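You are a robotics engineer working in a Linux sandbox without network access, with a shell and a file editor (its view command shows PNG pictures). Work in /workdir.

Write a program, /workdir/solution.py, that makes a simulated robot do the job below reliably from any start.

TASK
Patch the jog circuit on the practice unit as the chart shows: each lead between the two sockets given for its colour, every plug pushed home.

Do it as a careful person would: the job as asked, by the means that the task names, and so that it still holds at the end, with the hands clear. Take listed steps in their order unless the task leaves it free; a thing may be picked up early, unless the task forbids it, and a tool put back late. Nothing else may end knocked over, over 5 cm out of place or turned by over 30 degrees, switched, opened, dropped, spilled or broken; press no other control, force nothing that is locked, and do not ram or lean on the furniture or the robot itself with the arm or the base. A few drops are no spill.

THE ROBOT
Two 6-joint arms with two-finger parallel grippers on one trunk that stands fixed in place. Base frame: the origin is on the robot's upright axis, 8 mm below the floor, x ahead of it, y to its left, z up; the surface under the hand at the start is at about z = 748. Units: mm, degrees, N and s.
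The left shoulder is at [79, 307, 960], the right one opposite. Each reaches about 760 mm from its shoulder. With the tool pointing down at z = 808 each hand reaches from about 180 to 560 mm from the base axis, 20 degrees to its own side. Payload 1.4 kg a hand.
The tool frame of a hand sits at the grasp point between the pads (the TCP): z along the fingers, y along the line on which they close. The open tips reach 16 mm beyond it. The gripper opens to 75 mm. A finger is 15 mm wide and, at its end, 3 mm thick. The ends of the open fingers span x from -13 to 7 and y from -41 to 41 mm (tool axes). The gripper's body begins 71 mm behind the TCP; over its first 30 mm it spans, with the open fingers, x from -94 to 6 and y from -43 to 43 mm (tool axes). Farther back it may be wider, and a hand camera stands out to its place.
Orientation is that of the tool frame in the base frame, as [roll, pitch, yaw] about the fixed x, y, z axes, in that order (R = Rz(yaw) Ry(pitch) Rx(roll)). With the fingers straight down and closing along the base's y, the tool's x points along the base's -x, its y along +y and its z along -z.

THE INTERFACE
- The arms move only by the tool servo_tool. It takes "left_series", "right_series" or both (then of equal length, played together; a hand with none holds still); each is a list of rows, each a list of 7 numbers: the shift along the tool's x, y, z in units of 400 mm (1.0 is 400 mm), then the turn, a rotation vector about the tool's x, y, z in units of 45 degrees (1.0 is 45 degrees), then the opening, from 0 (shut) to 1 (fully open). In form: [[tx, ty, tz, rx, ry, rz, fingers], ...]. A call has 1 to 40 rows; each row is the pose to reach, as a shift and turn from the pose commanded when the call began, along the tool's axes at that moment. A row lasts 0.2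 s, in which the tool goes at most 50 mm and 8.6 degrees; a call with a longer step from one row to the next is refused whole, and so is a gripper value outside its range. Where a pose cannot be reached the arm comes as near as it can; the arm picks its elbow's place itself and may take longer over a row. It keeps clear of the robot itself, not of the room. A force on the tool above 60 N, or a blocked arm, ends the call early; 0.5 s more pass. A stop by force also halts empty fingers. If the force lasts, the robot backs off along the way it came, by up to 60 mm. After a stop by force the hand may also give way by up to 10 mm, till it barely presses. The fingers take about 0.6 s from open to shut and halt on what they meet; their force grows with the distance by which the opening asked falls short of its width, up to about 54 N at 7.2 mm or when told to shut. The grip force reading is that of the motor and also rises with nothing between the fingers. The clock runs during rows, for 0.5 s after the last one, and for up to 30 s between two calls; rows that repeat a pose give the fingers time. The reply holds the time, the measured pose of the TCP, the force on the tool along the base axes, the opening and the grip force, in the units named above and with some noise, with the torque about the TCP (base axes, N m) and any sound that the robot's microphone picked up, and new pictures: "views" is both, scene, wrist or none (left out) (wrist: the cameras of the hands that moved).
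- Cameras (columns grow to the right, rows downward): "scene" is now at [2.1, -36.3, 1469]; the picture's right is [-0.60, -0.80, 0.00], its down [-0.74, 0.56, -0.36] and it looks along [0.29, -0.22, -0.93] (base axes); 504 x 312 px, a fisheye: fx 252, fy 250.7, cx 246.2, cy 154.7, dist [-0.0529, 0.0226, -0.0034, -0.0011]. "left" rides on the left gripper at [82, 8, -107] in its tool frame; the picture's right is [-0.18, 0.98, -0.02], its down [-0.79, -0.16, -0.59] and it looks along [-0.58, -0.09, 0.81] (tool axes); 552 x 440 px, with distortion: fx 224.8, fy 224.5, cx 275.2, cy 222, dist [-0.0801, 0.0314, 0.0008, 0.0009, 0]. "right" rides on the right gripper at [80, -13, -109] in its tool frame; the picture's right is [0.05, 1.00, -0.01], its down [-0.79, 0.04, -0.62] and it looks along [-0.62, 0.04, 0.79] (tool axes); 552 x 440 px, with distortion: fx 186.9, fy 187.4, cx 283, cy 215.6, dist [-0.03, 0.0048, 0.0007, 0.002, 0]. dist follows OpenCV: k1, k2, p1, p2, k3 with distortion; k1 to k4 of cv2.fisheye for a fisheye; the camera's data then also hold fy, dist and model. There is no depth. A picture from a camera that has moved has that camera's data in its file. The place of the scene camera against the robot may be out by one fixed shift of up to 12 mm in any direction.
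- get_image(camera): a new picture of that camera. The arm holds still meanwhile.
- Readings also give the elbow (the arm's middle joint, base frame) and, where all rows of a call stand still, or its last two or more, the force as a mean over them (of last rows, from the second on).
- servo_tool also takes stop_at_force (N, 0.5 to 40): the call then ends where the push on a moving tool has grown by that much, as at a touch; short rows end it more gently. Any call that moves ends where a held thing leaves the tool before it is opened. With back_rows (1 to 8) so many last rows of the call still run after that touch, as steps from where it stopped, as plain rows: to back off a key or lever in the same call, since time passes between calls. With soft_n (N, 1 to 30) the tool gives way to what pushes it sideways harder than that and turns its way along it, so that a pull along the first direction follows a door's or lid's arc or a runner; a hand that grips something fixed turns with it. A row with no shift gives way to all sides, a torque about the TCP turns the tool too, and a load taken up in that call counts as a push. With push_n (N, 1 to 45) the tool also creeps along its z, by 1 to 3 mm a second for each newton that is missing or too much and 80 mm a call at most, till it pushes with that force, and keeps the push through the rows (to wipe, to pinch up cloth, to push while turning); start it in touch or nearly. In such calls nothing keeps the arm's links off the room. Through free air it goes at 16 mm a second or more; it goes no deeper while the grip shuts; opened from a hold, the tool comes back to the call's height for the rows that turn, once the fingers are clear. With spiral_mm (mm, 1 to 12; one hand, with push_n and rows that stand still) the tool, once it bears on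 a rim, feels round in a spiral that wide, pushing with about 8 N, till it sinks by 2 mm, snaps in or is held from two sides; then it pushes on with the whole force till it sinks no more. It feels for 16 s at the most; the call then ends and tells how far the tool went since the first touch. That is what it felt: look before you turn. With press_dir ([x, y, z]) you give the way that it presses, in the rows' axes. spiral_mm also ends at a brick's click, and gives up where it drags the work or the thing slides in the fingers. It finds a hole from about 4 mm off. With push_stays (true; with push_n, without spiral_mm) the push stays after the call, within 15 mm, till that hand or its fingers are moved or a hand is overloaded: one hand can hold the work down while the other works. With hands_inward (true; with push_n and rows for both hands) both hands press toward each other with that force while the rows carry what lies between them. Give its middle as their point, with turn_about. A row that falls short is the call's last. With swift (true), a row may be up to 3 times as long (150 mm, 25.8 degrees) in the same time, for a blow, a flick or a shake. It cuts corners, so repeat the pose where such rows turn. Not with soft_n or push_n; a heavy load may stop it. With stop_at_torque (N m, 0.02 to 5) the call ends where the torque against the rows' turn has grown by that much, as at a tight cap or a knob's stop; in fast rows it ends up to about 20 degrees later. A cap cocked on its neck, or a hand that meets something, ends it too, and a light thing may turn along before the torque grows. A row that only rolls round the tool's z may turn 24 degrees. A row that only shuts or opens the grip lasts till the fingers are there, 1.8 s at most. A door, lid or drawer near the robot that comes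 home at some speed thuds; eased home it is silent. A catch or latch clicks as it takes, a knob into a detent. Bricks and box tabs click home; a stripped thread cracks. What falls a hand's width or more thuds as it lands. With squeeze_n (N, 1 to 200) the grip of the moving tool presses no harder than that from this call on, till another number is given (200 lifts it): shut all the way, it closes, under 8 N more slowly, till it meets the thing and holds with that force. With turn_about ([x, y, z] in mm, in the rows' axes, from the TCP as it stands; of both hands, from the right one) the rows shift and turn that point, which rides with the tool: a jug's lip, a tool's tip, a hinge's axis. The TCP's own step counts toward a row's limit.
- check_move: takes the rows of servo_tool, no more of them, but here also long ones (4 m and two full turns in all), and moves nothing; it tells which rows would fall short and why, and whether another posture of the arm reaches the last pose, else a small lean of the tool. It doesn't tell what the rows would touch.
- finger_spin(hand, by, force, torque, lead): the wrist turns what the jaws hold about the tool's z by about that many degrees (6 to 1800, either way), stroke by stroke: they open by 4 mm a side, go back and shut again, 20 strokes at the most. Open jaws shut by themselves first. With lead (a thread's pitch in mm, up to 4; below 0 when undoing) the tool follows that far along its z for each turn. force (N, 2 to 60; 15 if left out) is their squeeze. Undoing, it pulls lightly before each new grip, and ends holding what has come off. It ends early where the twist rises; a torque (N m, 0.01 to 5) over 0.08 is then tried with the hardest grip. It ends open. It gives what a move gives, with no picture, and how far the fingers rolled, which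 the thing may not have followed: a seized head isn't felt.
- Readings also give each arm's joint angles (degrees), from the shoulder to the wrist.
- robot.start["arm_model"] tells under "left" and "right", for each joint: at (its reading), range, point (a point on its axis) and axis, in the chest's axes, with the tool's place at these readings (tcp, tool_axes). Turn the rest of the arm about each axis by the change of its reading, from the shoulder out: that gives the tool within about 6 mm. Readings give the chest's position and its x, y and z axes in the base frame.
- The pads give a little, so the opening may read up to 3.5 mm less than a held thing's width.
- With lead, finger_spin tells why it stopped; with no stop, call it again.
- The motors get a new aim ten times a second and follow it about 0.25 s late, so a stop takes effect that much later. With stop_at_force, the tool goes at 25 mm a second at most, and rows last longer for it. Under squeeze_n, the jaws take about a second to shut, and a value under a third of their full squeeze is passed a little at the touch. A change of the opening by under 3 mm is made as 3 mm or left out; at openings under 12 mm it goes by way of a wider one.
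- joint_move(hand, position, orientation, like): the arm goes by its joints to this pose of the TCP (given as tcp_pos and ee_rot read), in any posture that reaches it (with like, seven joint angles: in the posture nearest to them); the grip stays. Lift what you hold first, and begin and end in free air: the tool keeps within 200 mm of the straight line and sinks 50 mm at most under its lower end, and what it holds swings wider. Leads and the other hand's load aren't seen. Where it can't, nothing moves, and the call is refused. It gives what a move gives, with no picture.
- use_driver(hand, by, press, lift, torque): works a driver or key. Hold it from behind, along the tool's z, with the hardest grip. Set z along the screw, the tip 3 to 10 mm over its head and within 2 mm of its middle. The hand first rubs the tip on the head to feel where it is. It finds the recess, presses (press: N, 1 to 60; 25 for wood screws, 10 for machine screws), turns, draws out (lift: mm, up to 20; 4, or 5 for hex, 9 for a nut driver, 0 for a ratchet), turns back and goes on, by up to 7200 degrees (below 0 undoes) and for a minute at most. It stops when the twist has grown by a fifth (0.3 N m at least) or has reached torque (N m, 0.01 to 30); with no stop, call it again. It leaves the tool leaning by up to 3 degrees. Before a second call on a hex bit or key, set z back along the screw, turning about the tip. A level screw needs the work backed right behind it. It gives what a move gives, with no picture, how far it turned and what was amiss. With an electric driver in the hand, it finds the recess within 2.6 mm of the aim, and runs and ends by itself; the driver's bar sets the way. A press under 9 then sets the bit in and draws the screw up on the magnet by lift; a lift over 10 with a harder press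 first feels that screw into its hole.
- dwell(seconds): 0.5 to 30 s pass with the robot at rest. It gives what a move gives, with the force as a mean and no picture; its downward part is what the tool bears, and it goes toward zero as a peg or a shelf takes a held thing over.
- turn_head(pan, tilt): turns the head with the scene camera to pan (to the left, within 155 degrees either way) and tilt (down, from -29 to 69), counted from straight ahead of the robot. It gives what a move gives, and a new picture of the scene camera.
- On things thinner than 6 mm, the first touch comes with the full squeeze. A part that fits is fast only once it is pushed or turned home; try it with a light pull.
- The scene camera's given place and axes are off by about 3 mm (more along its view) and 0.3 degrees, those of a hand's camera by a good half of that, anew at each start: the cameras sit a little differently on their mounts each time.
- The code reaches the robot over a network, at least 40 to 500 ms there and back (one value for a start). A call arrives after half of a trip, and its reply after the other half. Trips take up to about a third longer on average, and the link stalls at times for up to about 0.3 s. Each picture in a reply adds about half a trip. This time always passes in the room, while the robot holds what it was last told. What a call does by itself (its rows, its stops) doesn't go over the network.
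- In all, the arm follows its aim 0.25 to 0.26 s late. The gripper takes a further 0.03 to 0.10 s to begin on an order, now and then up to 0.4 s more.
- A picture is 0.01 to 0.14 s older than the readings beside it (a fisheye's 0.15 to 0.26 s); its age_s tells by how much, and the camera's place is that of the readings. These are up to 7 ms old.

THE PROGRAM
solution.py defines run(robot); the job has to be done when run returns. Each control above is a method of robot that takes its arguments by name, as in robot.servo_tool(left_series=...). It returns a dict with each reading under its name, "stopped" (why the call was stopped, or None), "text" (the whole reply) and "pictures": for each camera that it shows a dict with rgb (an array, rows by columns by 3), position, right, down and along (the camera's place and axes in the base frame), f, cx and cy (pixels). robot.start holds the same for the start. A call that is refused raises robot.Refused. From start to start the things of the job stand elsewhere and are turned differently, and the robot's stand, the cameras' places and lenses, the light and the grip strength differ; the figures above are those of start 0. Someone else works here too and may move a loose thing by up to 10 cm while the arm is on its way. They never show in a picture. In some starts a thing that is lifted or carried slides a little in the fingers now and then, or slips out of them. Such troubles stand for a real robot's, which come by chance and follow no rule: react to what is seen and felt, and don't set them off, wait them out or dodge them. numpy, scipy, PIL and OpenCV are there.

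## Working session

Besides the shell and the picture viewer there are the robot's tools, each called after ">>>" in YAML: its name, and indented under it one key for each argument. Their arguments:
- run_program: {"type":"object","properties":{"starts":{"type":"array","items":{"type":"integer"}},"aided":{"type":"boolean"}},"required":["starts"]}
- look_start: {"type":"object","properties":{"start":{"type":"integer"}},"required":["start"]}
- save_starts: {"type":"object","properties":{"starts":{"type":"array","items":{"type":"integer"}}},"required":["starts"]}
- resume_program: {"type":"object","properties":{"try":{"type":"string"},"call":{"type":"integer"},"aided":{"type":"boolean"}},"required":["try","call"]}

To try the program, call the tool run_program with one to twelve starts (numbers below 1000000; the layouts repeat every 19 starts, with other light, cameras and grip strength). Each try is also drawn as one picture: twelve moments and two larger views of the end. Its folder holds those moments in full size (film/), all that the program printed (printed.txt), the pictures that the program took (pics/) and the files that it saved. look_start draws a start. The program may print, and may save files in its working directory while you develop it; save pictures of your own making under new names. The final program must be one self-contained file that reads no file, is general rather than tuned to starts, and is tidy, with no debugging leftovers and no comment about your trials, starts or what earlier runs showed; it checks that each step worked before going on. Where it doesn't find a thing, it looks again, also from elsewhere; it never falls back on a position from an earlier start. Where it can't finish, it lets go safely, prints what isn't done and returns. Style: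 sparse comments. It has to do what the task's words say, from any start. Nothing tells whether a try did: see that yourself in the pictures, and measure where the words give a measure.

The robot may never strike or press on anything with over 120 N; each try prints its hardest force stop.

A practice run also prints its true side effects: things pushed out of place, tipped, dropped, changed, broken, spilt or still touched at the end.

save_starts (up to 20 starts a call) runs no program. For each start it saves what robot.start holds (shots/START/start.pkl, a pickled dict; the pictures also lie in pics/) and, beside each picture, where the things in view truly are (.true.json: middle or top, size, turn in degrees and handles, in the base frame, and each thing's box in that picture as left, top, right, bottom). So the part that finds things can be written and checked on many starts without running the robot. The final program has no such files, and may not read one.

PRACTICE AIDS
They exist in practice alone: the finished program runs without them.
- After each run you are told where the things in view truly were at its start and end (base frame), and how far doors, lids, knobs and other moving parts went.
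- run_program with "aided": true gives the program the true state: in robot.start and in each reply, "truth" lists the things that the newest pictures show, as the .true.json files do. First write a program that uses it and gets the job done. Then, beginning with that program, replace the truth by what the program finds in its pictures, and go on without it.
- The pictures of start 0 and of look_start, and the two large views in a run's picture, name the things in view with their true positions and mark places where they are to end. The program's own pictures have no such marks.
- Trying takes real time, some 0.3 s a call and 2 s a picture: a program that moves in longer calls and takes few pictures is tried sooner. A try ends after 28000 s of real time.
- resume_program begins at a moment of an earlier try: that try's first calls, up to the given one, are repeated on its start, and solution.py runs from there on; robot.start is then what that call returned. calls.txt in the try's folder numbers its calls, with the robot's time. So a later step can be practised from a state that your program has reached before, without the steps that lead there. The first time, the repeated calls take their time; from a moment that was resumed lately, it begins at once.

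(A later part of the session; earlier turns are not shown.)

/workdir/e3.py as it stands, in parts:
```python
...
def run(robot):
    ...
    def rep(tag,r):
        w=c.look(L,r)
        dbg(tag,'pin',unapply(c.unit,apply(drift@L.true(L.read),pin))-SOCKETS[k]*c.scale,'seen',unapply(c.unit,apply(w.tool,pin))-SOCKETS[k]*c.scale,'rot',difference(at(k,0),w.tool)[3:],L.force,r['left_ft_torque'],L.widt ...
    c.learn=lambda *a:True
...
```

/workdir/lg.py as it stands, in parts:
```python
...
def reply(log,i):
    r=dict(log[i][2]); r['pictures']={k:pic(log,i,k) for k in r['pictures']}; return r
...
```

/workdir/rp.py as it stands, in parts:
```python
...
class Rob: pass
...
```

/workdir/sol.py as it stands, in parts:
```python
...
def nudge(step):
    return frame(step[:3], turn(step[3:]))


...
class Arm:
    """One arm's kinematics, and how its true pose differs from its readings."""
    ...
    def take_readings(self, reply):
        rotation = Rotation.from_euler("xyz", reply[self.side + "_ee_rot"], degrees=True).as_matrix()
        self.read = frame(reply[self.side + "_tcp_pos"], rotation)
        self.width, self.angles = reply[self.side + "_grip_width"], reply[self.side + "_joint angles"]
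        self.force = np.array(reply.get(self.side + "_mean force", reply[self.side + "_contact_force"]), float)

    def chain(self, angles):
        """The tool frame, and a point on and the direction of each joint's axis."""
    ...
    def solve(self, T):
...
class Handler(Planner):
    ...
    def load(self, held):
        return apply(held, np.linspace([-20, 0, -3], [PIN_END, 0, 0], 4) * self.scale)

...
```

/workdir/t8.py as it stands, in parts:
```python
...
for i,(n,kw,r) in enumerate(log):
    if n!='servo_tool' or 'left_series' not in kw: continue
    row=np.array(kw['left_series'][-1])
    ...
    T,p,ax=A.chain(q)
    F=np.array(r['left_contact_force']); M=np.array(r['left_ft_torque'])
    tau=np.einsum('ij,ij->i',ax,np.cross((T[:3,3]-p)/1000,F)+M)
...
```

```bash
cd /workdir; cat > t17.py <<'E'
from rp import *
log=load('14/3'); rob=Rob(); rob.start=reply(log,0); a=Arm('left',rob.start); cmd=a.read
D=[];Tq=[]
for i in range(1,176):
    n,kw,r=log[i]
    if 'left_series' in kw:
        row=np.array(kw['left_series'][-1]); cmd=cmd@nudge(row[:6]*[400,400,400,45,45,45]); a.take_readings(r)
        q=a.solve(a.read); d=a.solve(cmd)-q
        tool,p,ax=a.chain(q); M=np.array(r['left_ft_torque']); F=np.array(r['left_contact_force'])
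        tq=-((ax*np.cross(tool[:3,3]-p,F)).sum(1)/1000+ax@M)
        D.append(d);Tq.append(tq)
        if 36<=i<=46 or 116<=i<=126 or i>=166: print(i,d,tq,F,'lever x',(ax*np.cross(tool[:3,3]-p,[1,0,0])).sum(1)[1:4].round(),'z',(ax*np.cross(tool[:3,3]-p,[0,0,-1])).sum(1)[1:4].round(),'snap' in r['text'])
D=np.radians(D);Tq=np.array(Tq)
for j in range(6): c=np.polyfit(D[:,j],Tq[:,j],1); print(j,c,np.std(Tq[:,j]-np.polyval(c,D[:,j])).round(2))
E
python3 t17.py | cut -c1-190
```

```text
36 [ 0.   0.2  0.2 -0.7 -0.1 -0.3] [ 0.1  0.2 -0.7 -0.6 -0.2  0.1] [-2.2  1.9  1.6] lever x [-113. -272. -165.] z [419. 275.  72.] False
37 [ 0.1  0.2  0.3 -0.8  0.2 -0.2] [ 0.3 -0.5 -1.1 -0.7 -0.1  0.1] [-1.8  2.2 -0.1] lever x [-115. -274. -166.] z [419. 275.  72.] False
38 [-0.1  0.2 -0.1 -0.7 -0.2 -0.4] [ 0.1 -0.3 -1.5 -0.9 -0.1  0.1] [-3.6  3.   0.7] lever x [-116. -275. -168.] z [426. 277.  73.] False
39 [-0.3  0.1  0.1 -3.7  1.6 -0.2] [-1.3 -0.4 -2.4 -1.6  0.4  0.1] [-8.4  2.8  2. ] lever x [-117. -276. -169.] z [427. 277.  72.] False
40 [-0.3  0.1 -0.1 -5.7  3.6  0. ] [-2.3 -1.1 -3.5 -2.3  0.8  0.1] [-11.4   2.4   1.2] lever x [-118. -278. -170.] z [431. 280.  75.] False
41 [-0.8  0.2 -0.1 -8.4  5.9 -0.3] [-5.   2.  -0.7 -1.   1.5 -0.2] [-13.2  -3.7   6.9] lever x [-118. -279. -171.] z [433. 280.  73.] False
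42 [ -0.8   0.   -0.3 -12.    7.4   0. ] [-5.8  0.7 -2.7 -2.2  1.8 -0.1] [-17.7  -2.6   5.5] lever x [-118. -279. -172.] z [434. 281.  73.] False
43 [-0.1  0.2  0.4  1.4  2.9 -0.3] [-1.4  1.1  1.7  0.9  0.6 -0.1] [ 1.2 -4.4  1.1] lever x [-119. -278. -172.] z [431. 278.  71.] False
44 [ -0.9  -0.1  -0.3 -13.6   7.5  -0.2] [-4.5 -1.1 -6.  -4.2  1.5  0.2] [-22.1   4.4   4.5] lever x [-118. -279. -173.] z [435. 281.  73.] False
45 [ -1.    0.   -0.3 -13.7  10.4  -0.2] [-6.6 -0.3 -3.7 -2.9  2.2  0. ] [-19.5  -3.1   4.6] lever x [-119. -281. -173.] z [437. 283.  74.] True
46 [ 0.   0.2 -0.1 -0.2  0.4 -0.1] [ 0.3 -0.2 -1.8 -1.2 -0.2  0.1] [-4.5  4.3  1.6] lever x [-119. -278. -170.] z [435. 281.  75.] False
116 [-0.   0.1 -0.4 -4.2  0.4 -0.1] [-0.1 -0.8 -1.6 -0.9  0.1 -0.1] [-3.6  0.1 -0.4] lever x [-158. -409. -225.] z [336. 260.  90.] False
117 [ 0.  -0.  -0.6 -8.   0.8 -0.1] [-0.1 -2.4 -4.5 -2.5  0.1  0. ] [-8.8  0.7 -2.1] lever x [-158. -408. -225.] z [338. 262.  91.] False
118 [  0.1  -0.1  -0.6 -10.4   1.5  -0. ] [-0.6 -1.4 -3.9 -2.4  0.3  0. ] [-9.8 -0.6  1.3] lever x [-158. -408. -224.] z [342. 263.  92.] False
119 [ -0.1   0.   -0.9 -13.1   1.4   0. ] [-0.  -2.5 -6.8 -4.  -0.   0.1] [-16.4   1.7   1.5] lever x [-158. -407. -225.] z [344. 264.  91.] False
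120 [-0.2  0.6  0.4  3.2  4.2 -0.4] [-2.   3.3  2.1  0.8  0.9 -0.1] [-2.4 -4.8  9.4] lever x [-161. -410. -226.] z [339. 259.  88.] False
121 [ -0.1   0.   -0.7 -13.8   1.9  -0.2] [-0.9 -0.6 -6.1 -3.7  0.4 -0. ] [-19.9  -0.2   6.7] lever x [-158. -407. -225.] z [345. 263.  90.] False
122 [ -0.   -0.1  -1.1 -16.8   2.6  -0.1] [-1.6 -0.6 -5.6 -3.5  0.6 -0.1] [-18.4  -2.4   6.7] lever x [-158. -407. -225.] z [346. 264.  90.] False
123 [ -0.1  -0.1  -1.  -18.4   2.2  -0.1] [-1.3 -1.8 -6.6 -3.8  0.5 -0. ] [-18.6  -1.4   2.8] lever x [-157. -405. -225.] z [347. 265.  90.] False
124 [ -0.1  -0.1  -1.  -18.    1.8  -0.1] [-1.  -2.2 -6.  -3.6  0.4  0. ] [-15.1  -0.9   1.7] lever x [-156. -405. -225.] z [348. 265.  91.] False
125 [ -0.1  -0.2  -1.  -18.    1.7   0.1] [-0.4 -2.4 -7.3 -4.2  0.2  0.1] [-19.   1.   2.] lever x [-157. -405. -224.] z [350. 266.  92.] True
126 [ 0.2  0.1 -0.1 -0.3  0.4  0.1] [-0.4 -0.7  1.1  0.8  0.2 -0.1] [ 5.6 -1.7 -4.3] lever x [-159. -408. -225.] z [345. 263.  90.] False
166 [ 0.   0.1 -0.1 -1.5 -0.  -0.1] [-0.1 -0.5 -1.4 -0.8  0.   0. ] [-3.4 -0.2  0.3] lever x [-161. -411. -237.] z [327. 241.  58.] False
167 [ 0.  -0.1 -0.4 -5.1  0.1 -0.1] [-0.1 -0.7 -0.1  0.   0.1 -0. ] [ 1.6 -0.4 -2.4] lever x [-160. -410. -237.] z [330. 244.  60.] False
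168 [ 0.  -0.3 -0.6 -8.8  0.1 -0.2] [ 0.  -2.2 -3.6 -2.   0.  -0.1] [-6.3  0.  -2.8] lever x [-160. -409. -236.] z [332. 245.  62.] False
169 [  0.1  -0.4  -0.8 -11.2   0.3  -0.2] [-0.  -3.7 -5.8 -3.1  0.  -0. ] [-10.   -0.1  -4.9] lever x [-160. -409. -236.] z [336. 248.  65.] False
170 [  0.1  -0.2  -0.7 -13.6   0.4   0.1] [-0.1 -1.6 -4.4 -2.6  0.  -0. ] [-11.1  -0.3   0.6] lever x [-160. -408. -236.] z [337. 247.  63.] False
171 [-0.3  0.4  0.3  3.7  3.2 -0.1] [-1.5  3.1  2.9  1.3  0.7  0. ] [ 1.9 -3.6  7.3] lever x [-163. -411. -237.] z [332. 242.  60.] False
172 [  0.   -0.1  -0.7 -14.1   0.2   0.1] [-0.3 -1.8 -6.1 -3.8  0.1 -0. ] [-16.7  -0.9   2.6] lever x [-160. -408. -236.] z [338. 247.  63.] False
173 [ -0.   -0.2  -0.8 -17.5   0.3   0. ] [-0.3 -1.1 -5.2 -3.4  0.1  0. ] [-15.   -0.8   3.9] lever x [-160. -407. -236.] z [339. 248.  63.] False
174 [ -0.   -0.3  -1.1 -18.8   0.4  -0.1] [-0.3 -1.8 -6.8 -4.1  0.1 -0. ] [-19.1  -0.7   3.2] lever x [-160. -407. -236.] z [341. 249.  64.] False
175 [  0.1  -0.2  -1.1 -18.7   0.7  -0.1] [-0.3 -2.7 -6.4 -3.9  0.1 -0. ] [-15.1  -0.7   0.4] lever x [-159. -407. -236.] z [342. 250.  64.] False
0 [298.1  -0.1] 0.59
1 [247.7  -0.6] 0.85
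2 [284.3  -0.6] 1.6
3 [13.4 -0.1] 0.65
4 [12.5 -0. ] 0.11
5 [-0.4  0. ] 0.08
```

```bash
cd /workdir; head -5 runs/014_start18/dbg.txt | cut -c1-260; grep -vE "tip |in hand" runs/014_start16/dbg.txt | head -48 | cut -c1-190
```

```text
[4 6s] search score 0.94
[4 6s] unit [ 388. -363.  742.  -39.] 0.94
[5 9s] REPLY ["right hand out of reach, approached as far as the arm can: row 6 (row 6: the arm would meet the robot's body; short by 11.0 mm and 2.0 degrees)"]
[5 9s] TROUBLE the right hand did not get where it should
[9 13s] search score 0.9
[4 7s] search score 0.92
[4 7s] unit [387.2 371.5 742.   57.2] 0.91
[5 10s] face none [-236.7   83.9  196. ]
[6 13s] tips False [0. 0. 0.]
[7 15s] face left (14, 14) [ 31.  -18.1  -0.4  -4.2   0.   -6.7] 14.02 [339.1 382.8 736.   58.6] 908.12
[8 17s] tips True [ 0.9 -2.3 -2.5]
[9 20s] SURPRISE [-62.3  11.6 -26.5  -0.4  -0.5  -1.5] 182.36 (18, 18, 0.06238909679572083)
[9 20s] face left (18, 18) [-34.2   4.8 -14.9  -0.4  -0.5  -1.5] 7.12 [364.4 366.  745.1  57.7] 894.22
[10 26s] face left (29, 29) [-2.5  0.7 -4.7  0.6 -1.  -0. ] 6.56 [362.2 360.4 746.3  56. ] 893.06
[13 36s] face right (30, 30) [-39.7  13.8   9.6  -1.4   3.   -1.7] 16.62 [364.  369.6 746.   58.1] 906.39
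[14 37s] tips False [ 0.7  1.5 -0.2]
[17 47s] chart {'red': [0, 6], 'yellow': [7, 8], 'green': [2, 9], 'blue': [1, 3]} [214.  -79.3  90.2  -7.7   0. ]
[18 50s] face left (26, 26) [-0.3  2.7  0.3  0.   0.4  0.4] 3.79 [365.1 369.7 746.9  57.6] 909.02
[19 58s] face left (30, 30) [-11.9   9.    1.   -0.1  -0.2  -1.5] 21.41 [370.3 370.8 751.3  58. ] 927.26
[20 64s] face left (24, 24) [ 4.5 -2.5 -1.4  0.7  0.1  0.2] 28.6 [370.8 370.5 753.9  57.7] 929.18
[21 70s] face left (11, 11) [-2.1  1.5 -1.9 -0.3  0.5  0.8] 12.05 [371.4 370.1 754.7  57.5] 928.48
[21 70s] survey red [  64.5  279.     5.9 -157.3    0. ] 0.91 err [1 6 0 0 0]
[21 70s] survey red [  84.6  232.3    5.9 -157.4    0. ] 0.91 err [2 5 0 0 0]
[21 70s] survey yellow [-128.2  129.4    5.8   82.1    0. ] 0.93 err [ 0 -3  0  0  0]
[21 70s] survey yellow [-80.6 118.6   5.8  74.2  -0. ] 0.92 err [-1 -3  0  0  0]
[21 70s] survey green [ -63.  -234.7    5.9 -162.9    0. ] 0.89 err [ 1 -6  0  1  0]
[21 70s] survey green [ -48.3 -284.     5.9 -162.5    0. ] 0.88 err [ 1 -7  0  1  0]
[21 70s] survey blue [-147.6 -135.8    5.9 -117.1   -0. ] 0.93 err [-2 -3  0  0 -1]
[21 70s] survey blue [-106.9 -160.6    5.9 -116.5   -0. ] 0.93 err [-1 -4  0  1  0]
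[21 70s] survey blue [ -86.2 -372.2    5.9  -28.4    0.1] 0.76 err [  28 -213    0   89    0]
[22 77s] face left (24, 24) [ 4.  -2.8 -1.1  0.3 -0.1 -0.2] 24.58 [370.1 370.  754.8  57.5] 925.83
[22 77s] survey blue [-146.5 -135.1    5.9 -116.9    0. ] 0.93 err [-1 -3  0  0 -1]
[22 77s] survey blue [-106.  -159.6    5.9 -116.3    0. ] 0.92 err [ 0 -3  0  1  0]
[22 77s] PLAN blue 3 [71, 75] left (14, 0, 0) [-146.5 -135.1    5.9 -116.9    0. ] [-95.  -20.    5.9   0.    0. ]
[24 84s] face none [-92.7 -38.9 180.1]
[24 84s] near [-152.1 -133.9    5.9 -117.5   -0.1] err [-7 -1  0  0 -1] [92. 91.]
[25 87s] face none [-98.8 -37.9 139. ]
[25 87s] fit [-150.9 -133.1    5.9 -117.1   -0.1] err [-6 -1  0  0 -1] 0.91 1.0
[31 94s] fit [-150.5 -134.9    2.6 -117.4   -0.1] err [-5 -2 -3  0 -1] 0.89 1.0
[31 94s] down -3.25 [-3.8  1.4  8.4] [1.5 1.8 0. ]
[32 95s] shut 11.0 [-3.5  0.8  8.6]
[33 97s] face none [-97.  -38.  149.3]
[35 105s] face left (14, 14) [-2.7 -1.7  1.9  0.1  0.3  0. ] 5.47 [369.9 371.  750.1  57.7] 926.87
[39 111s] face left (23, 23) [ 4.6 -3.1 -0.5  0.4 -0.   0. ] 35.71 [369.1 370.8 750.6  57.7] 925.8
[39 111s] survey blue [-107.  -159.3    5.9 -110.    -0. ] 0.92 err [-1 -3  0  0  0]
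[39 111s] survey blue [-92.7 -31.    5.9 -23.3  -0. ] 0.9 err [-1  0 -1  0 -6]
[39 111s] survey blue [-208.3 -344.3    6.   -33.7    0.2] 0.77 err [ -94 -185    0   76    0]
[39 111s] PLAN blue 3 [90] left (14, 0, 0) [-107.  -159.3    5.9 -110.    -0. ] [ -95.  -200.     5.9    0.     0. ]
[41 119s] face none [-62.7 -55.7 181.5]
[41 119s] near [-111.2 -157.1    5.9 -110.9   -0.1] err [-5 -1  0 -1  0] [91. 64.]
[42 121s] face none [-65.2 -54.  140.7]
[42 121s] fit [-110.9 -156.1    5.9 -110.9   -0.1] err [-5  0  0 -1  0] 0.91 1.0
[47 127s] face none [-66.3 -53.9 114.5]
```

View /workdir/runs/014_start16/film.png

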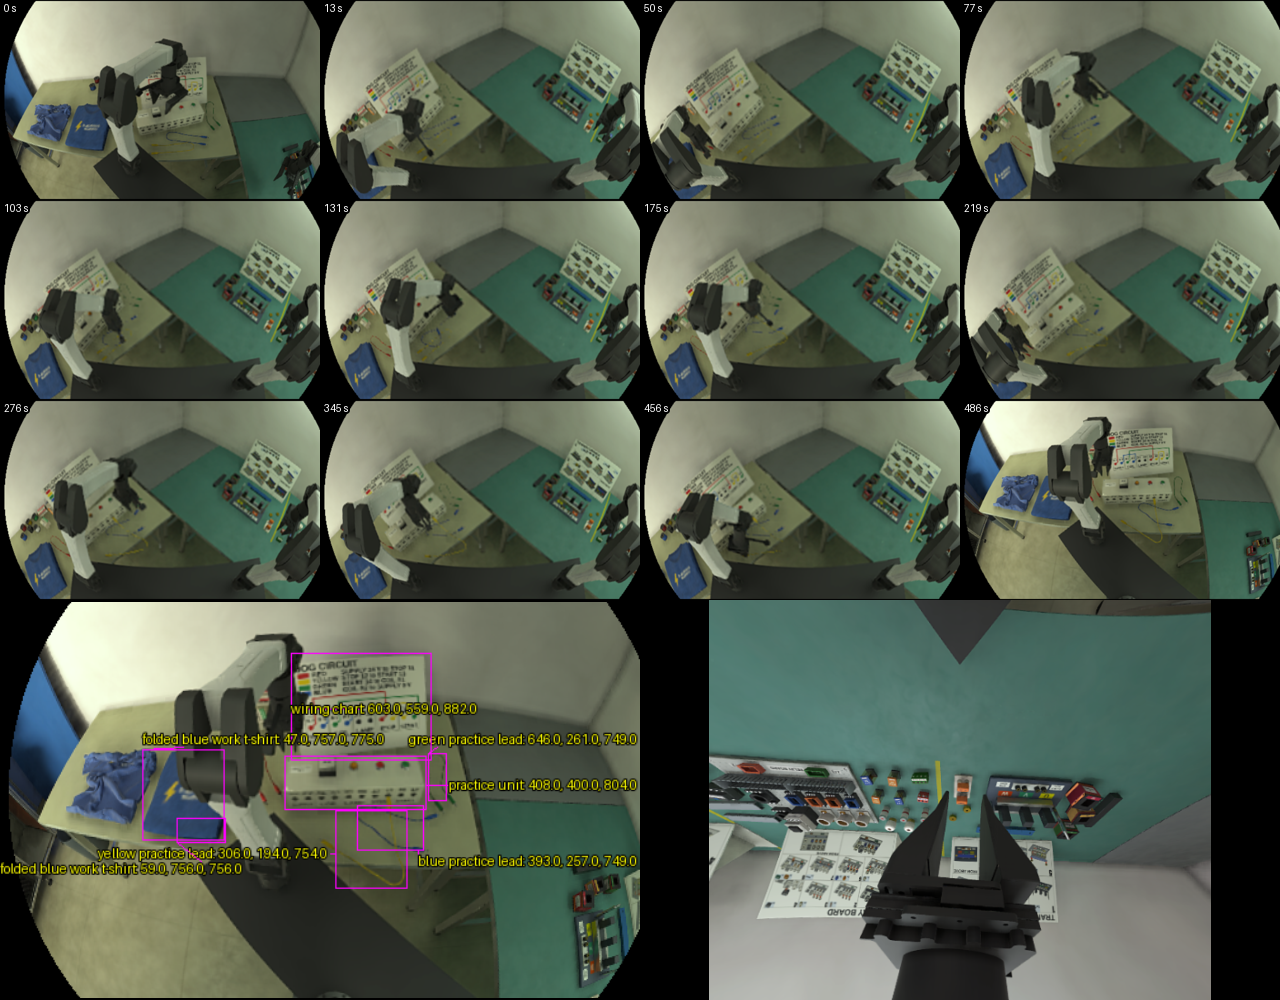

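```bash
cd /workdir; python3 lg.py 14/16 4 5 6 7 9 13 14 21 70; python3 -c "
import cv2; i=cv2.imread('v/m.png'); print(i.shape)"; python3 - <<'E'
from lg import *
log=load('14/16'); last={}
for i,(n,kw,r) in enumerate(log):
    for t in r.get('truth') or []:
        if t['name'] in('wiring chart','practice unit'):
            k=(tuple(t['centre']),t['yaw'])
            if last.get(t['name'])!=k: print(i,t['name'],k,t['size'],r.get('left_tcp_pos')); last[t['name']]=k
E
```

```text
(660, 1656, 3)
0 practice unit ((421.0, 407.0, 804.0), -33.0) [379.0, 115.0, 115.0] [299.6, 355.9, 1031.1]
0 wiring chart ((594.0, 529.0, 882.0), -40.0) [428.0, 196.0, 270.0] [299.6, 355.9, 1031.1]
80 practice unit ((422.0, 409.0, 804.0), -32.0) [379.0, 115.0, 115.0] [459.3, 288.2, 817.4]
82 practice unit ((445.0, 436.0, 808.0), -22.0) [379.0, 115.0, 115.0] [497.4, 321.9, 836.5]
82 wiring chart ((603.0, 559.0, 882.0), -33.0) [428.0, 196.0, 270.0] [497.4, 321.9, 836.5]
83 practice unit ((430.0, 423.0, 804.0), -29.0) [379.0, 115.0, 115.0] [468.0, 293.8, 823.0]
84 practice unit ((427.0, 419.0, 804.0), -31.0) [379.0, 115.0, 115.0] [460.0, 285.4, 822.6]
85 practice unit ((425.0, 417.0, 804.0), -32.0) [379.0, 115.0, 115.0] [457.5, 284.3, 821.9]
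86 practice unit ((423.0, 414.0, 804.0), -33.0) [379.0, 115.0, 115.0] [453.2, 280.3, 821.8]
87 practice unit ((420.0, 410.0, 804.0), -35.0) [379.0, 115.0, 115.0] [446.9, 273.5, 822.4]
88 practice unit ((416.0, 405.0, 804.0), -37.0) [379.0, 115.0, 115.0] [438.6, 266.2, 822.7]
89 practice unit ((408.0, 400.0, 804.0), -41.0) [379.0, 115.0, 115.0] [321.4, 305.5, 806.8]
```

View /workdir/v/m.png

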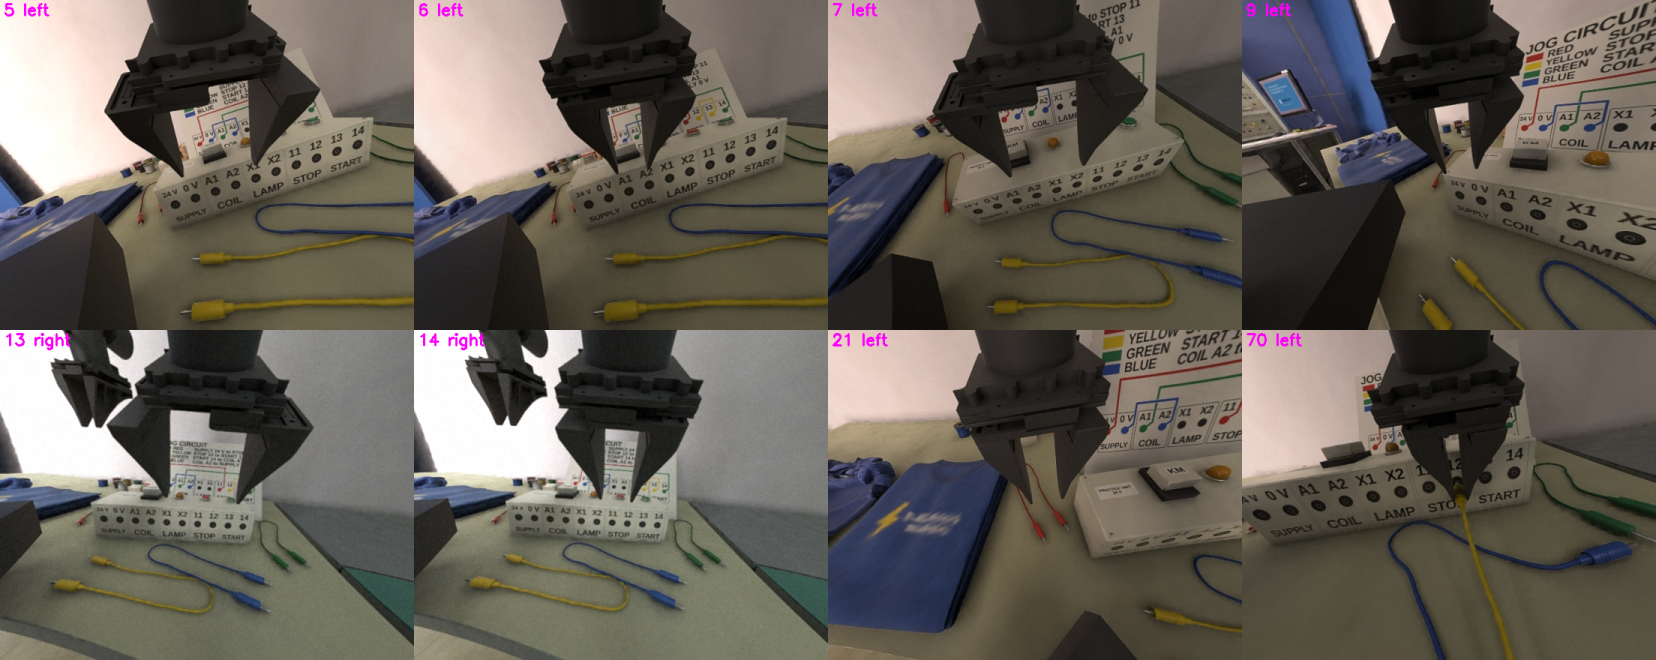

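```bash
cd /workdir && ls && wc -l src/* && cat src/10_base.py src/15_dev.py src/20_face.py
```

```text
ba_poses.pkl
build.py
cap.py
devtail.py
e1.py
e2.py
e3.py
e4.py
e5.py
e6.py
e7.py
ed.py
faceT.npy
face_ba.py
lay.py
lettering.txt
lg.py
mont.py
pics
prof.py
rp.py
runs
shots
sl.py
sm.py
sol.py
solution.py
src
src_v1
start0
t1.py
t10.py
t11.py
t12.py
t13.py
t14.py
t15.py
t16.py
t17.py
t2.py
t3.py
t4.py
t5.py
t6.py
t7.py
t8.py
t9.py
u.py
v
views8.pkl
  176 src/10_base.py
   13 src/15_dev.py
  118 src/20_face.py
  141 src/25_plug.py
   31 src/27_chart.py
  128 src/30_arm.py
  137 src/40_cell.py
  177 src/45_mover.py
  109 src/50_plan.py
  214 src/55_hands.py
  205 src/60_job.py
 1449 total
"""Patch the jog circuit: read the chart, then plug each lead into its two sockets."""
import base64
import itertools
import zlib

import cv2
import numpy as np
from scipy import ndimage
from scipy.optimize import least_squares
from scipy.spatial.transform import Rotation

SIDES = ("left", "right")
HUES = {"red": 355, "yellow": 50, "green": 145, "blue": 222}
UP = np.array([0.0, 0.0, 1.0])

# The unit and the plugs, in lengths where the socket pitch is 40; their true scale is measured.
# Unit frame: origin under the middle of the socket face, x into the unit, y to the left, z up.
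SOCKETS = np.array([[0.0, 180 - 40 * k, 54.5] for k in range(10)])
UNIT_HALF, UNIT_DEPTH, UNIT_HEIGHT = 208.0, 126.0, 96.0
CONTROLS = np.array([[38, -180, 96], [110, 135, 128]])
DOT_ROW = 345.0
STROKE = 13.3
BARREL_RADIUS, BARREL_HALF, RELIEF_END, PIN_END = 6.35, 18.0, -31.0, 32.0
# The words printed on the face: a 400 x 81 bitmap whose top row is 90.5 above the bench.
LETTERING = (
@LETTERING@
)

# The slab that bears the arms, in the base frame.
SLAB = np.array([[-100, -435, 778], [173, 435, 850]])
# The hand in tool axes; a finger's y counts outward from its pad.
FINGERTIP = np.array([7.0, 0.0, 16.0])
FINGER_PARTS = [
    np.array([[x, y, z] for x, t, z in part for y in (0, t)], float) for part in (
        [(7, 3, 16), (-8, 3, 16), (7, 7, 2), (-21, 7, 2)],
        [(7, 7, 2), (-21, 7, 2), (4, 20, -25), (-45, 20, -25)],
        [(4, 20, -25), (-45, 20, -25), (0, 31, -52), (-94, 31, -52), (0, 31, -71), (-94, 31, -71)])]


class Trouble(Exception):
    """A step did not work out."""


def frame(position=(0, 0, 0), rotation=None):
    T = np.eye(4)
    T[:3, 3] = position
    if rotation is not None:
        T[:3, :3] = rotation
    return T


def turn(vector):
    return cv2.Rodrigues(np.radians(np.asarray(vector, float)))[0]


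def turn_vector(rotation):
    return Rotation.from_matrix(rotation).as_rotvec(degrees=True)


def nudge(step):
    return frame(step[:3], turn(step[3:]))


def difference(A, B):
    """The step, in A's axes, that leads from frame A to frame B."""
    D = np.linalg.inv(A) @ B
    return np.r_[D[:3, 3], turn_vector(D[:3, :3])]


def apply(T, points):
    return np.asarray(points, float) @ T[:3, :3].T + T[:3, 3]


def unapply(T, points):
    return (np.asarray(points, float) - T[:3, 3]) @ T[:3, :3]


def shifted(T, shift):
    return frame(T[:3, 3] + shift, T[:3, :3])


def apart(A, B):
    return float(np.linalg.norm((A - B)[:3, 3]))


def heading(yaw, pitch=0.0):
    """Axes whose x points along the given yaw, raised by pitch."""
    return turn([0, 0, yaw]) @ turn([0, -pitch, 0])


def hand_axes(yaw, tilt):
    """Fingers down, swung forward by tilt; the camera trails behind the yaw direction."""
    return heading(yaw, tilt) @ np.diag([-1.0, 1.0, -1.0])


def yaw_of(vector):
    return float(np.degrees(np.arctan2(vector[1], vector[0])))


def wrap(angle):
    return (angle + 180) % 360 - 180


def corners(low, high):
    return np.array(list(itertools.product(*zip(low, high))), float)


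def disc(radius):
    return cv2.getStructuringElement(cv2.MORPH_ELLIPSE, (2 * int(radius) + 1,) * 2)


def skin(parts):
    """Points spread along the edges and diagonals of convex parts."""
    points = np.concatenate([np.linspace(a, b, 5) for part in parts for a, b in itertools.combinations(part, 2)])
    return np.unique(points.round(1), axis=0)


FINGER_SKIN, HAND_SKIN = skin(FINGER_PARTS), skin([corners([-94, -45, -101], [6, 45, -71])])


def finger_parts(width):
    return [(part + [0, width / 2, 0]) * [1, side, 1] for part in FINGER_PARTS for side in (-1, 1)]


class View:
    """A picture with its lens and its pose."""

    def __init__(self, picture):
        self.rgb = np.asarray(picture["rgb"], np.float32)
        self.grey = self.rgb.mean(-1)
        u, _, v = np.linalg.svd(np.array([picture["right"], picture["down"], picture["along"]], float).T)
        self.pose = frame(picture["position"], u @ v)
        self.focal = np.array([picture["f"], picture.get("fy", picture["f"])], float)
        self.centre = np.array([picture["cx"], picture["cy"]], float)
        self.dist = np.r_[picture.get("dist", []), np.zeros(5)][:5]
        self.fisheye = picture.get("model") == "fisheye"
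        self.clear = np.zeros(self.grey.shape, np.uint8)
        self.clear[2:-2, 2:-2] = 1
        self.open = self.clear

    def lens(self, points):
        x, y, z = np.moveaxis(points, -1, 0)
        d = self.dist
        if self.fisheye:
            r = np.hypot(x, y) + 1e-9
            t = np.arctan2(r, z)
            k = t * np.polyval([d[3], d[2], d[1], d[0], 1], t * t) / r
            return np.stack([x * k, y * k], -1) * self.focal + self.centre
        z = np.maximum(z, 1e-3)
        x, y = x / z, y / z
        r = x * x + y * y
        k = 1 + d[0] * r + d[1] * r * r + d[4] * r ** 3
        bent = np.stack([x * k + 2 * d[2] * x * y + d[3] * (r + 2 * x * x),
                         y * k + 2 * d[3] * x * y + d[2] * (r + 2 * y * y)], -1)
        valid = (r < 4.5) & (1 + 3 * d[0] * r + 5 * d[1] * r * r > 0.2)
        return np.where(valid[..., None], bent * self.focal + self.centre, -999.0)

    def pixels(self, points):
        return self.lens(unapply(self.pose, points))

    def sample(self, points, *images):
        """The given images at the places where a grid of base points appears."""
        at = self.pixels(points).astype(np.float32)
        return [cv2.remap(image, at, None, cv2.INTER_LINEAR) for image in images]

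    def cover(self, solids, margin=0):
        """The pixels on which the given convex solids appear."""
        mask = np.zeros(self.grey.shape, np.uint8)
        for solid in solids:
            at = self.pixels(solid)
            at = at[at[:, 0] > -900]
            if len(at) > 2:
                cv2.fillConvexPoly(mask, cv2.convexHull((at * 8).astype(np.int32)), 1, shift=3)
        return cv2.dilate(mask, disc(margin)) > 0


NOW = [0, 0, None, None, None]  # DEV
np.set_printoptions(precision=1, suppress=True, linewidth=200)  # DEV
def dbg(*a):  # DEV
    print('[%d %.0fs]' % (NOW[0], NOW[1]), *[round(float(x), 2) if isinstance(x, (float, np.floating)) else x for x in a], file=NOW[3], flush=True)  # DEV
def pp(P):  # DEV
    return np.r_[P[:3, 3], yaw_of(P[:3, 0]), np.degrees(np.arcsin(P[2, 0]))]  # DEV
def err(colour, P):  # DEV
    for t in NOW[2] or []:  # DEV
        if t['name'] == 'practice unit': NOW[4] = frame([*t['centre'][:2], t['foot_top_z'][0]], heading(t['yaw'] + 90)) @ frame([-t['size'][1] / 2, 0, 0])  # DEV
    T = [t for t in NOW[2] or [] if t['name'] == colour + ' practice plug']  # DEV
    if not T or NOW[4] is None: return 'err -'  # DEV
    E = [np.r_[apply(P, [6.7, 0, 0]) - unapply(NOW[4], t['centre']), (yaw_of(P[:3, 0]) - t['yaw'] + yaw_of(NOW[4][:3, 0])) % 180 - 90, t['tilt'] - 90] for t in T]  # DEV
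    return 'err %s' % min(E, key=lambda e: np.linalg.norm(e[:3])).round().astype(int)  # DEV
class Face:
    """Finds a camera's pose from the sockets and words on the unit's face."""
    MARGIN = 50

    def __init__(self):
        m = self.MARGIN
        words = np.unpackbits(np.frombuffer(zlib.decompress(base64.b64decode(LETTERING)), np.uint8))
        y, z = np.meshgrid(199.5 + m - np.arange(400 + 2 * m), 90.5 + m - np.arange(81 + 2 * m))
        self.grid = np.stack([0 * y, y, z], -1)
        reach = np.min([np.hypot(y - s[1], z - s[2]) for s in SOCKETS], 0)
        ink = np.pad(words.reshape(81, 400), m) + np.clip(9.8 - reach, 0, 1)
        self.image = (1 - 0.8 * ink).astype(np.float32)
        self.patches = [(m + top, m + bottom, m + 40 * k + inset, m + 40 * k + 40 - inset)
                        for top, bottom, inset in ((1, 22, 4), (23, 50, 6), (59, 81, 1)) for k in range(10)]

    def flatten(self, view, camera):
        """The picture laid onto the face, for a camera pose in the unit's frame and lengths."""
        at = view.lens(unapply(camera, self.grid)).astype(np.float32)
        return (cv2.remap(view.grey, at, None, cv2.INTER_CUBIC),
                cv2.remap(view.clear, at, None, cv2.INTER_NEAREST), at)

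    def blurred(self, at, top, bottom, left, right):
        row, col = (top + bottom) // 2, (left + right) // 2
        steps = np.array([at[row, col + 1] - at[row, col], at[row + 1, col] - at[row, col]])
        spread = np.clip(0.7 * np.linalg.norm(np.linalg.pinv(steps), axis=0), 0.5, 6)
        piece = cv2.GaussianBlur(self.image[top - 12:bottom + 12, left - 12:right + 12], (0, 0),
                                 sigmaX=float(spread[0]), sigmaY=float(spread[1]))
        return piece[12:-12, 12:-12]

    def slide(self, view, camera, reach):
        """Shifts the camera along the face to where the whole print fits best."""
        m = self.MARGIN
        flat, clear, at = self.flatten(view, camera)
        paper = cv2.blur(cv2.morphologyEx(cv2.blur(flat, (3, 3)), cv2.MORPH_CLOSE, disc(12)), (5, 5))
        ink = np.clip(flat / (paper + 2), 0.3, 1)
        weight = clear.astype(np.float32)
        ink = (ink - cv2.blur(ink * weight, (25, 25)) / (cv2.blur(weight, (25, 25)) + 1e-3)) * weight
        model = cv2.GaussianBlur(self.image, (0, 0), 3.0 if view.fisheye else 1.5)
        model = (model - cv2.blur(model, (25, 25)))[m:-m, m:-m]
        edge = m - reach
        match = cv2.matchTemplate(cv2.GaussianBlur(ink, (0, 0), 1.2)[edge:-edge, edge:-edge], model,
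                                  cv2.TM_CCORR_NORMED)
        _, score, _, (col, row) = cv2.minMaxLoc(np.nan_to_num(match))
        return shifted(camera, [0, col - reach, row - reach]), score

    def matches(self, view, camera, reach):
        flat, clear, at = self.flatten(view, camera)
        points, seen = [], []
        for top, bottom, left, right in self.patches:
            free = np.flatnonzero(clear[top:bottom, left:right].all(0))
            if len(free) < 20 or free[-1] - free[0] >= len(free):
                continue
            left, right = left + free[0], left + free[-1] + 1
            match = cv2.matchTemplate(flat[top - reach:bottom + reach, left - reach:right + reach],
                                      self.blurred(at, top, bottom, left, right), cv2.TM_CCOEFF_NORMED)
            _, score, _, (col, row) = cv2.minMaxLoc(match)
            if score < 0.78 or min(row, col) == 0 or max(row, col) == 2 * reach:
                continue
            fine = [(a - c) / (2 * (a + c - 2 * b) - 1e-9)
                    for a, b, c in (match[row, col - 1:col + 2], match[row - 1:row + 2, col])]
            point = self.grid[(top + bottom) // 2, (left + right) // 2]
            points.append(point - [0.4 * (abs(point[2] - SOCKETS[0, 2]) < 5), 0, 0])
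            seen.append(point - [0, col + fine[0] - reach, row + fine[1] - reach])
        points, seen = np.reshape(points, (-1, 3)), np.reshape(seen, (-1, 3))
        return points, view.lens(unapply(camera, seen))

    def locate(self, view, camera, needed):
        """The refined camera pose and its covariance, or None if too little of the face shows."""
        if camera[0, 3] > -40:
            return None
        loose = np.array([15, 15, 15, 4, 4, 4])
        for patch_reach in (7, 4, 2):
            points, seen = self.matches(view, camera, patch_reach)
            if len(points) < 6:
                return None

            def misfit(step):
                return np.r_[(view.lens(unapply(camera @ nudge(step), points)) - seen).ravel() / 0.2, step / loose]

            fit = least_squares(misfit, np.zeros(6), loss="soft_l1", x_scale=loose)
            fit = least_squares(misfit, fit.x, loss="cauchy", f_scale=2, x_scale=loose)
            camera = camera @ nudge(fit.x)
        good = np.hypot(*fit.fun[:-6].reshape(-1, 2).T) < 4
        words = abs(points[:, 2] - SOCKETS[0, 2]) > 5
        if good.sum() < needed or good.mean() < 0.6 or (good & words).sum() < 4:
            return None
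        self.last = (int(good.sum()), len(good), float(np.sqrt(np.mean(fit.fun[:-6] ** 2)) * .2))  # DEV
        return camera, np.linalg.inv(fit.jac.T @ fit.jac + np.diag(1.0 / loose ** 2))

    def search(self, view, bench):
        """A score, and the unit's frame and scale, from its row of sockets in a head picture."""
        x, y = np.meshgrid(np.arange(60.0, 860, 2), np.arange(-840.0, 840, 2), indexing="ij")
        grey, = view.sample(np.stack([x, y, 0 * x + bench + SOCKETS[0, 2]], -1), view.grey)
        dark = cv2.GaussianBlur(np.log(grey + 20), (0, 0), 7) - cv2.GaussianBlur(np.log(grey + 20), (0, 0), 2)
        spots = np.argwhere((dark == ndimage.maximum_filter(dark, 5)) & (dark > 0.05))
        rows = (spots[:, None] - spots[None]) * 2
        length = np.linalg.norm(rows, axis=-1)
        first, last = np.nonzero((length > 295) & (length < 410) & (rows[..., 1] > 0))
        if not len(first):
            return 0.0, None
        along = np.linspace(spots[first], spots[last], 19).round().astype(int)
        beat = dark[along[..., 0], along[..., 1]]
        beat = np.sort(np.minimum(beat[:-1:2], beat[2::2]) - beat[1::2], 0)[1:7].mean(0)
        best = (0.0, None)
        for k in np.argsort(-beat)[:25]:
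            middle = (spots[first[k]] + spots[last[k]]) + [x[0, 0], y[0, 0]]
            scale = length[first[k], last[k]] / 360
            unit = frame([*middle, bench], heading(yaw_of(rows[first[k], last[k]]) - 90))
            camera = np.linalg.inv(unit) @ view.pose
            camera[:3, 3] /= scale
            if camera[0, 3] < -150:
                slid, score = self.slide(view, camera, 48)
                if score > best[0]:
                    best = (score, (unit @ frame([0, (camera - slid)[1, 3] * scale, 0]), scale))
        dbg('search score', best[0])  # DEV
        return best
```

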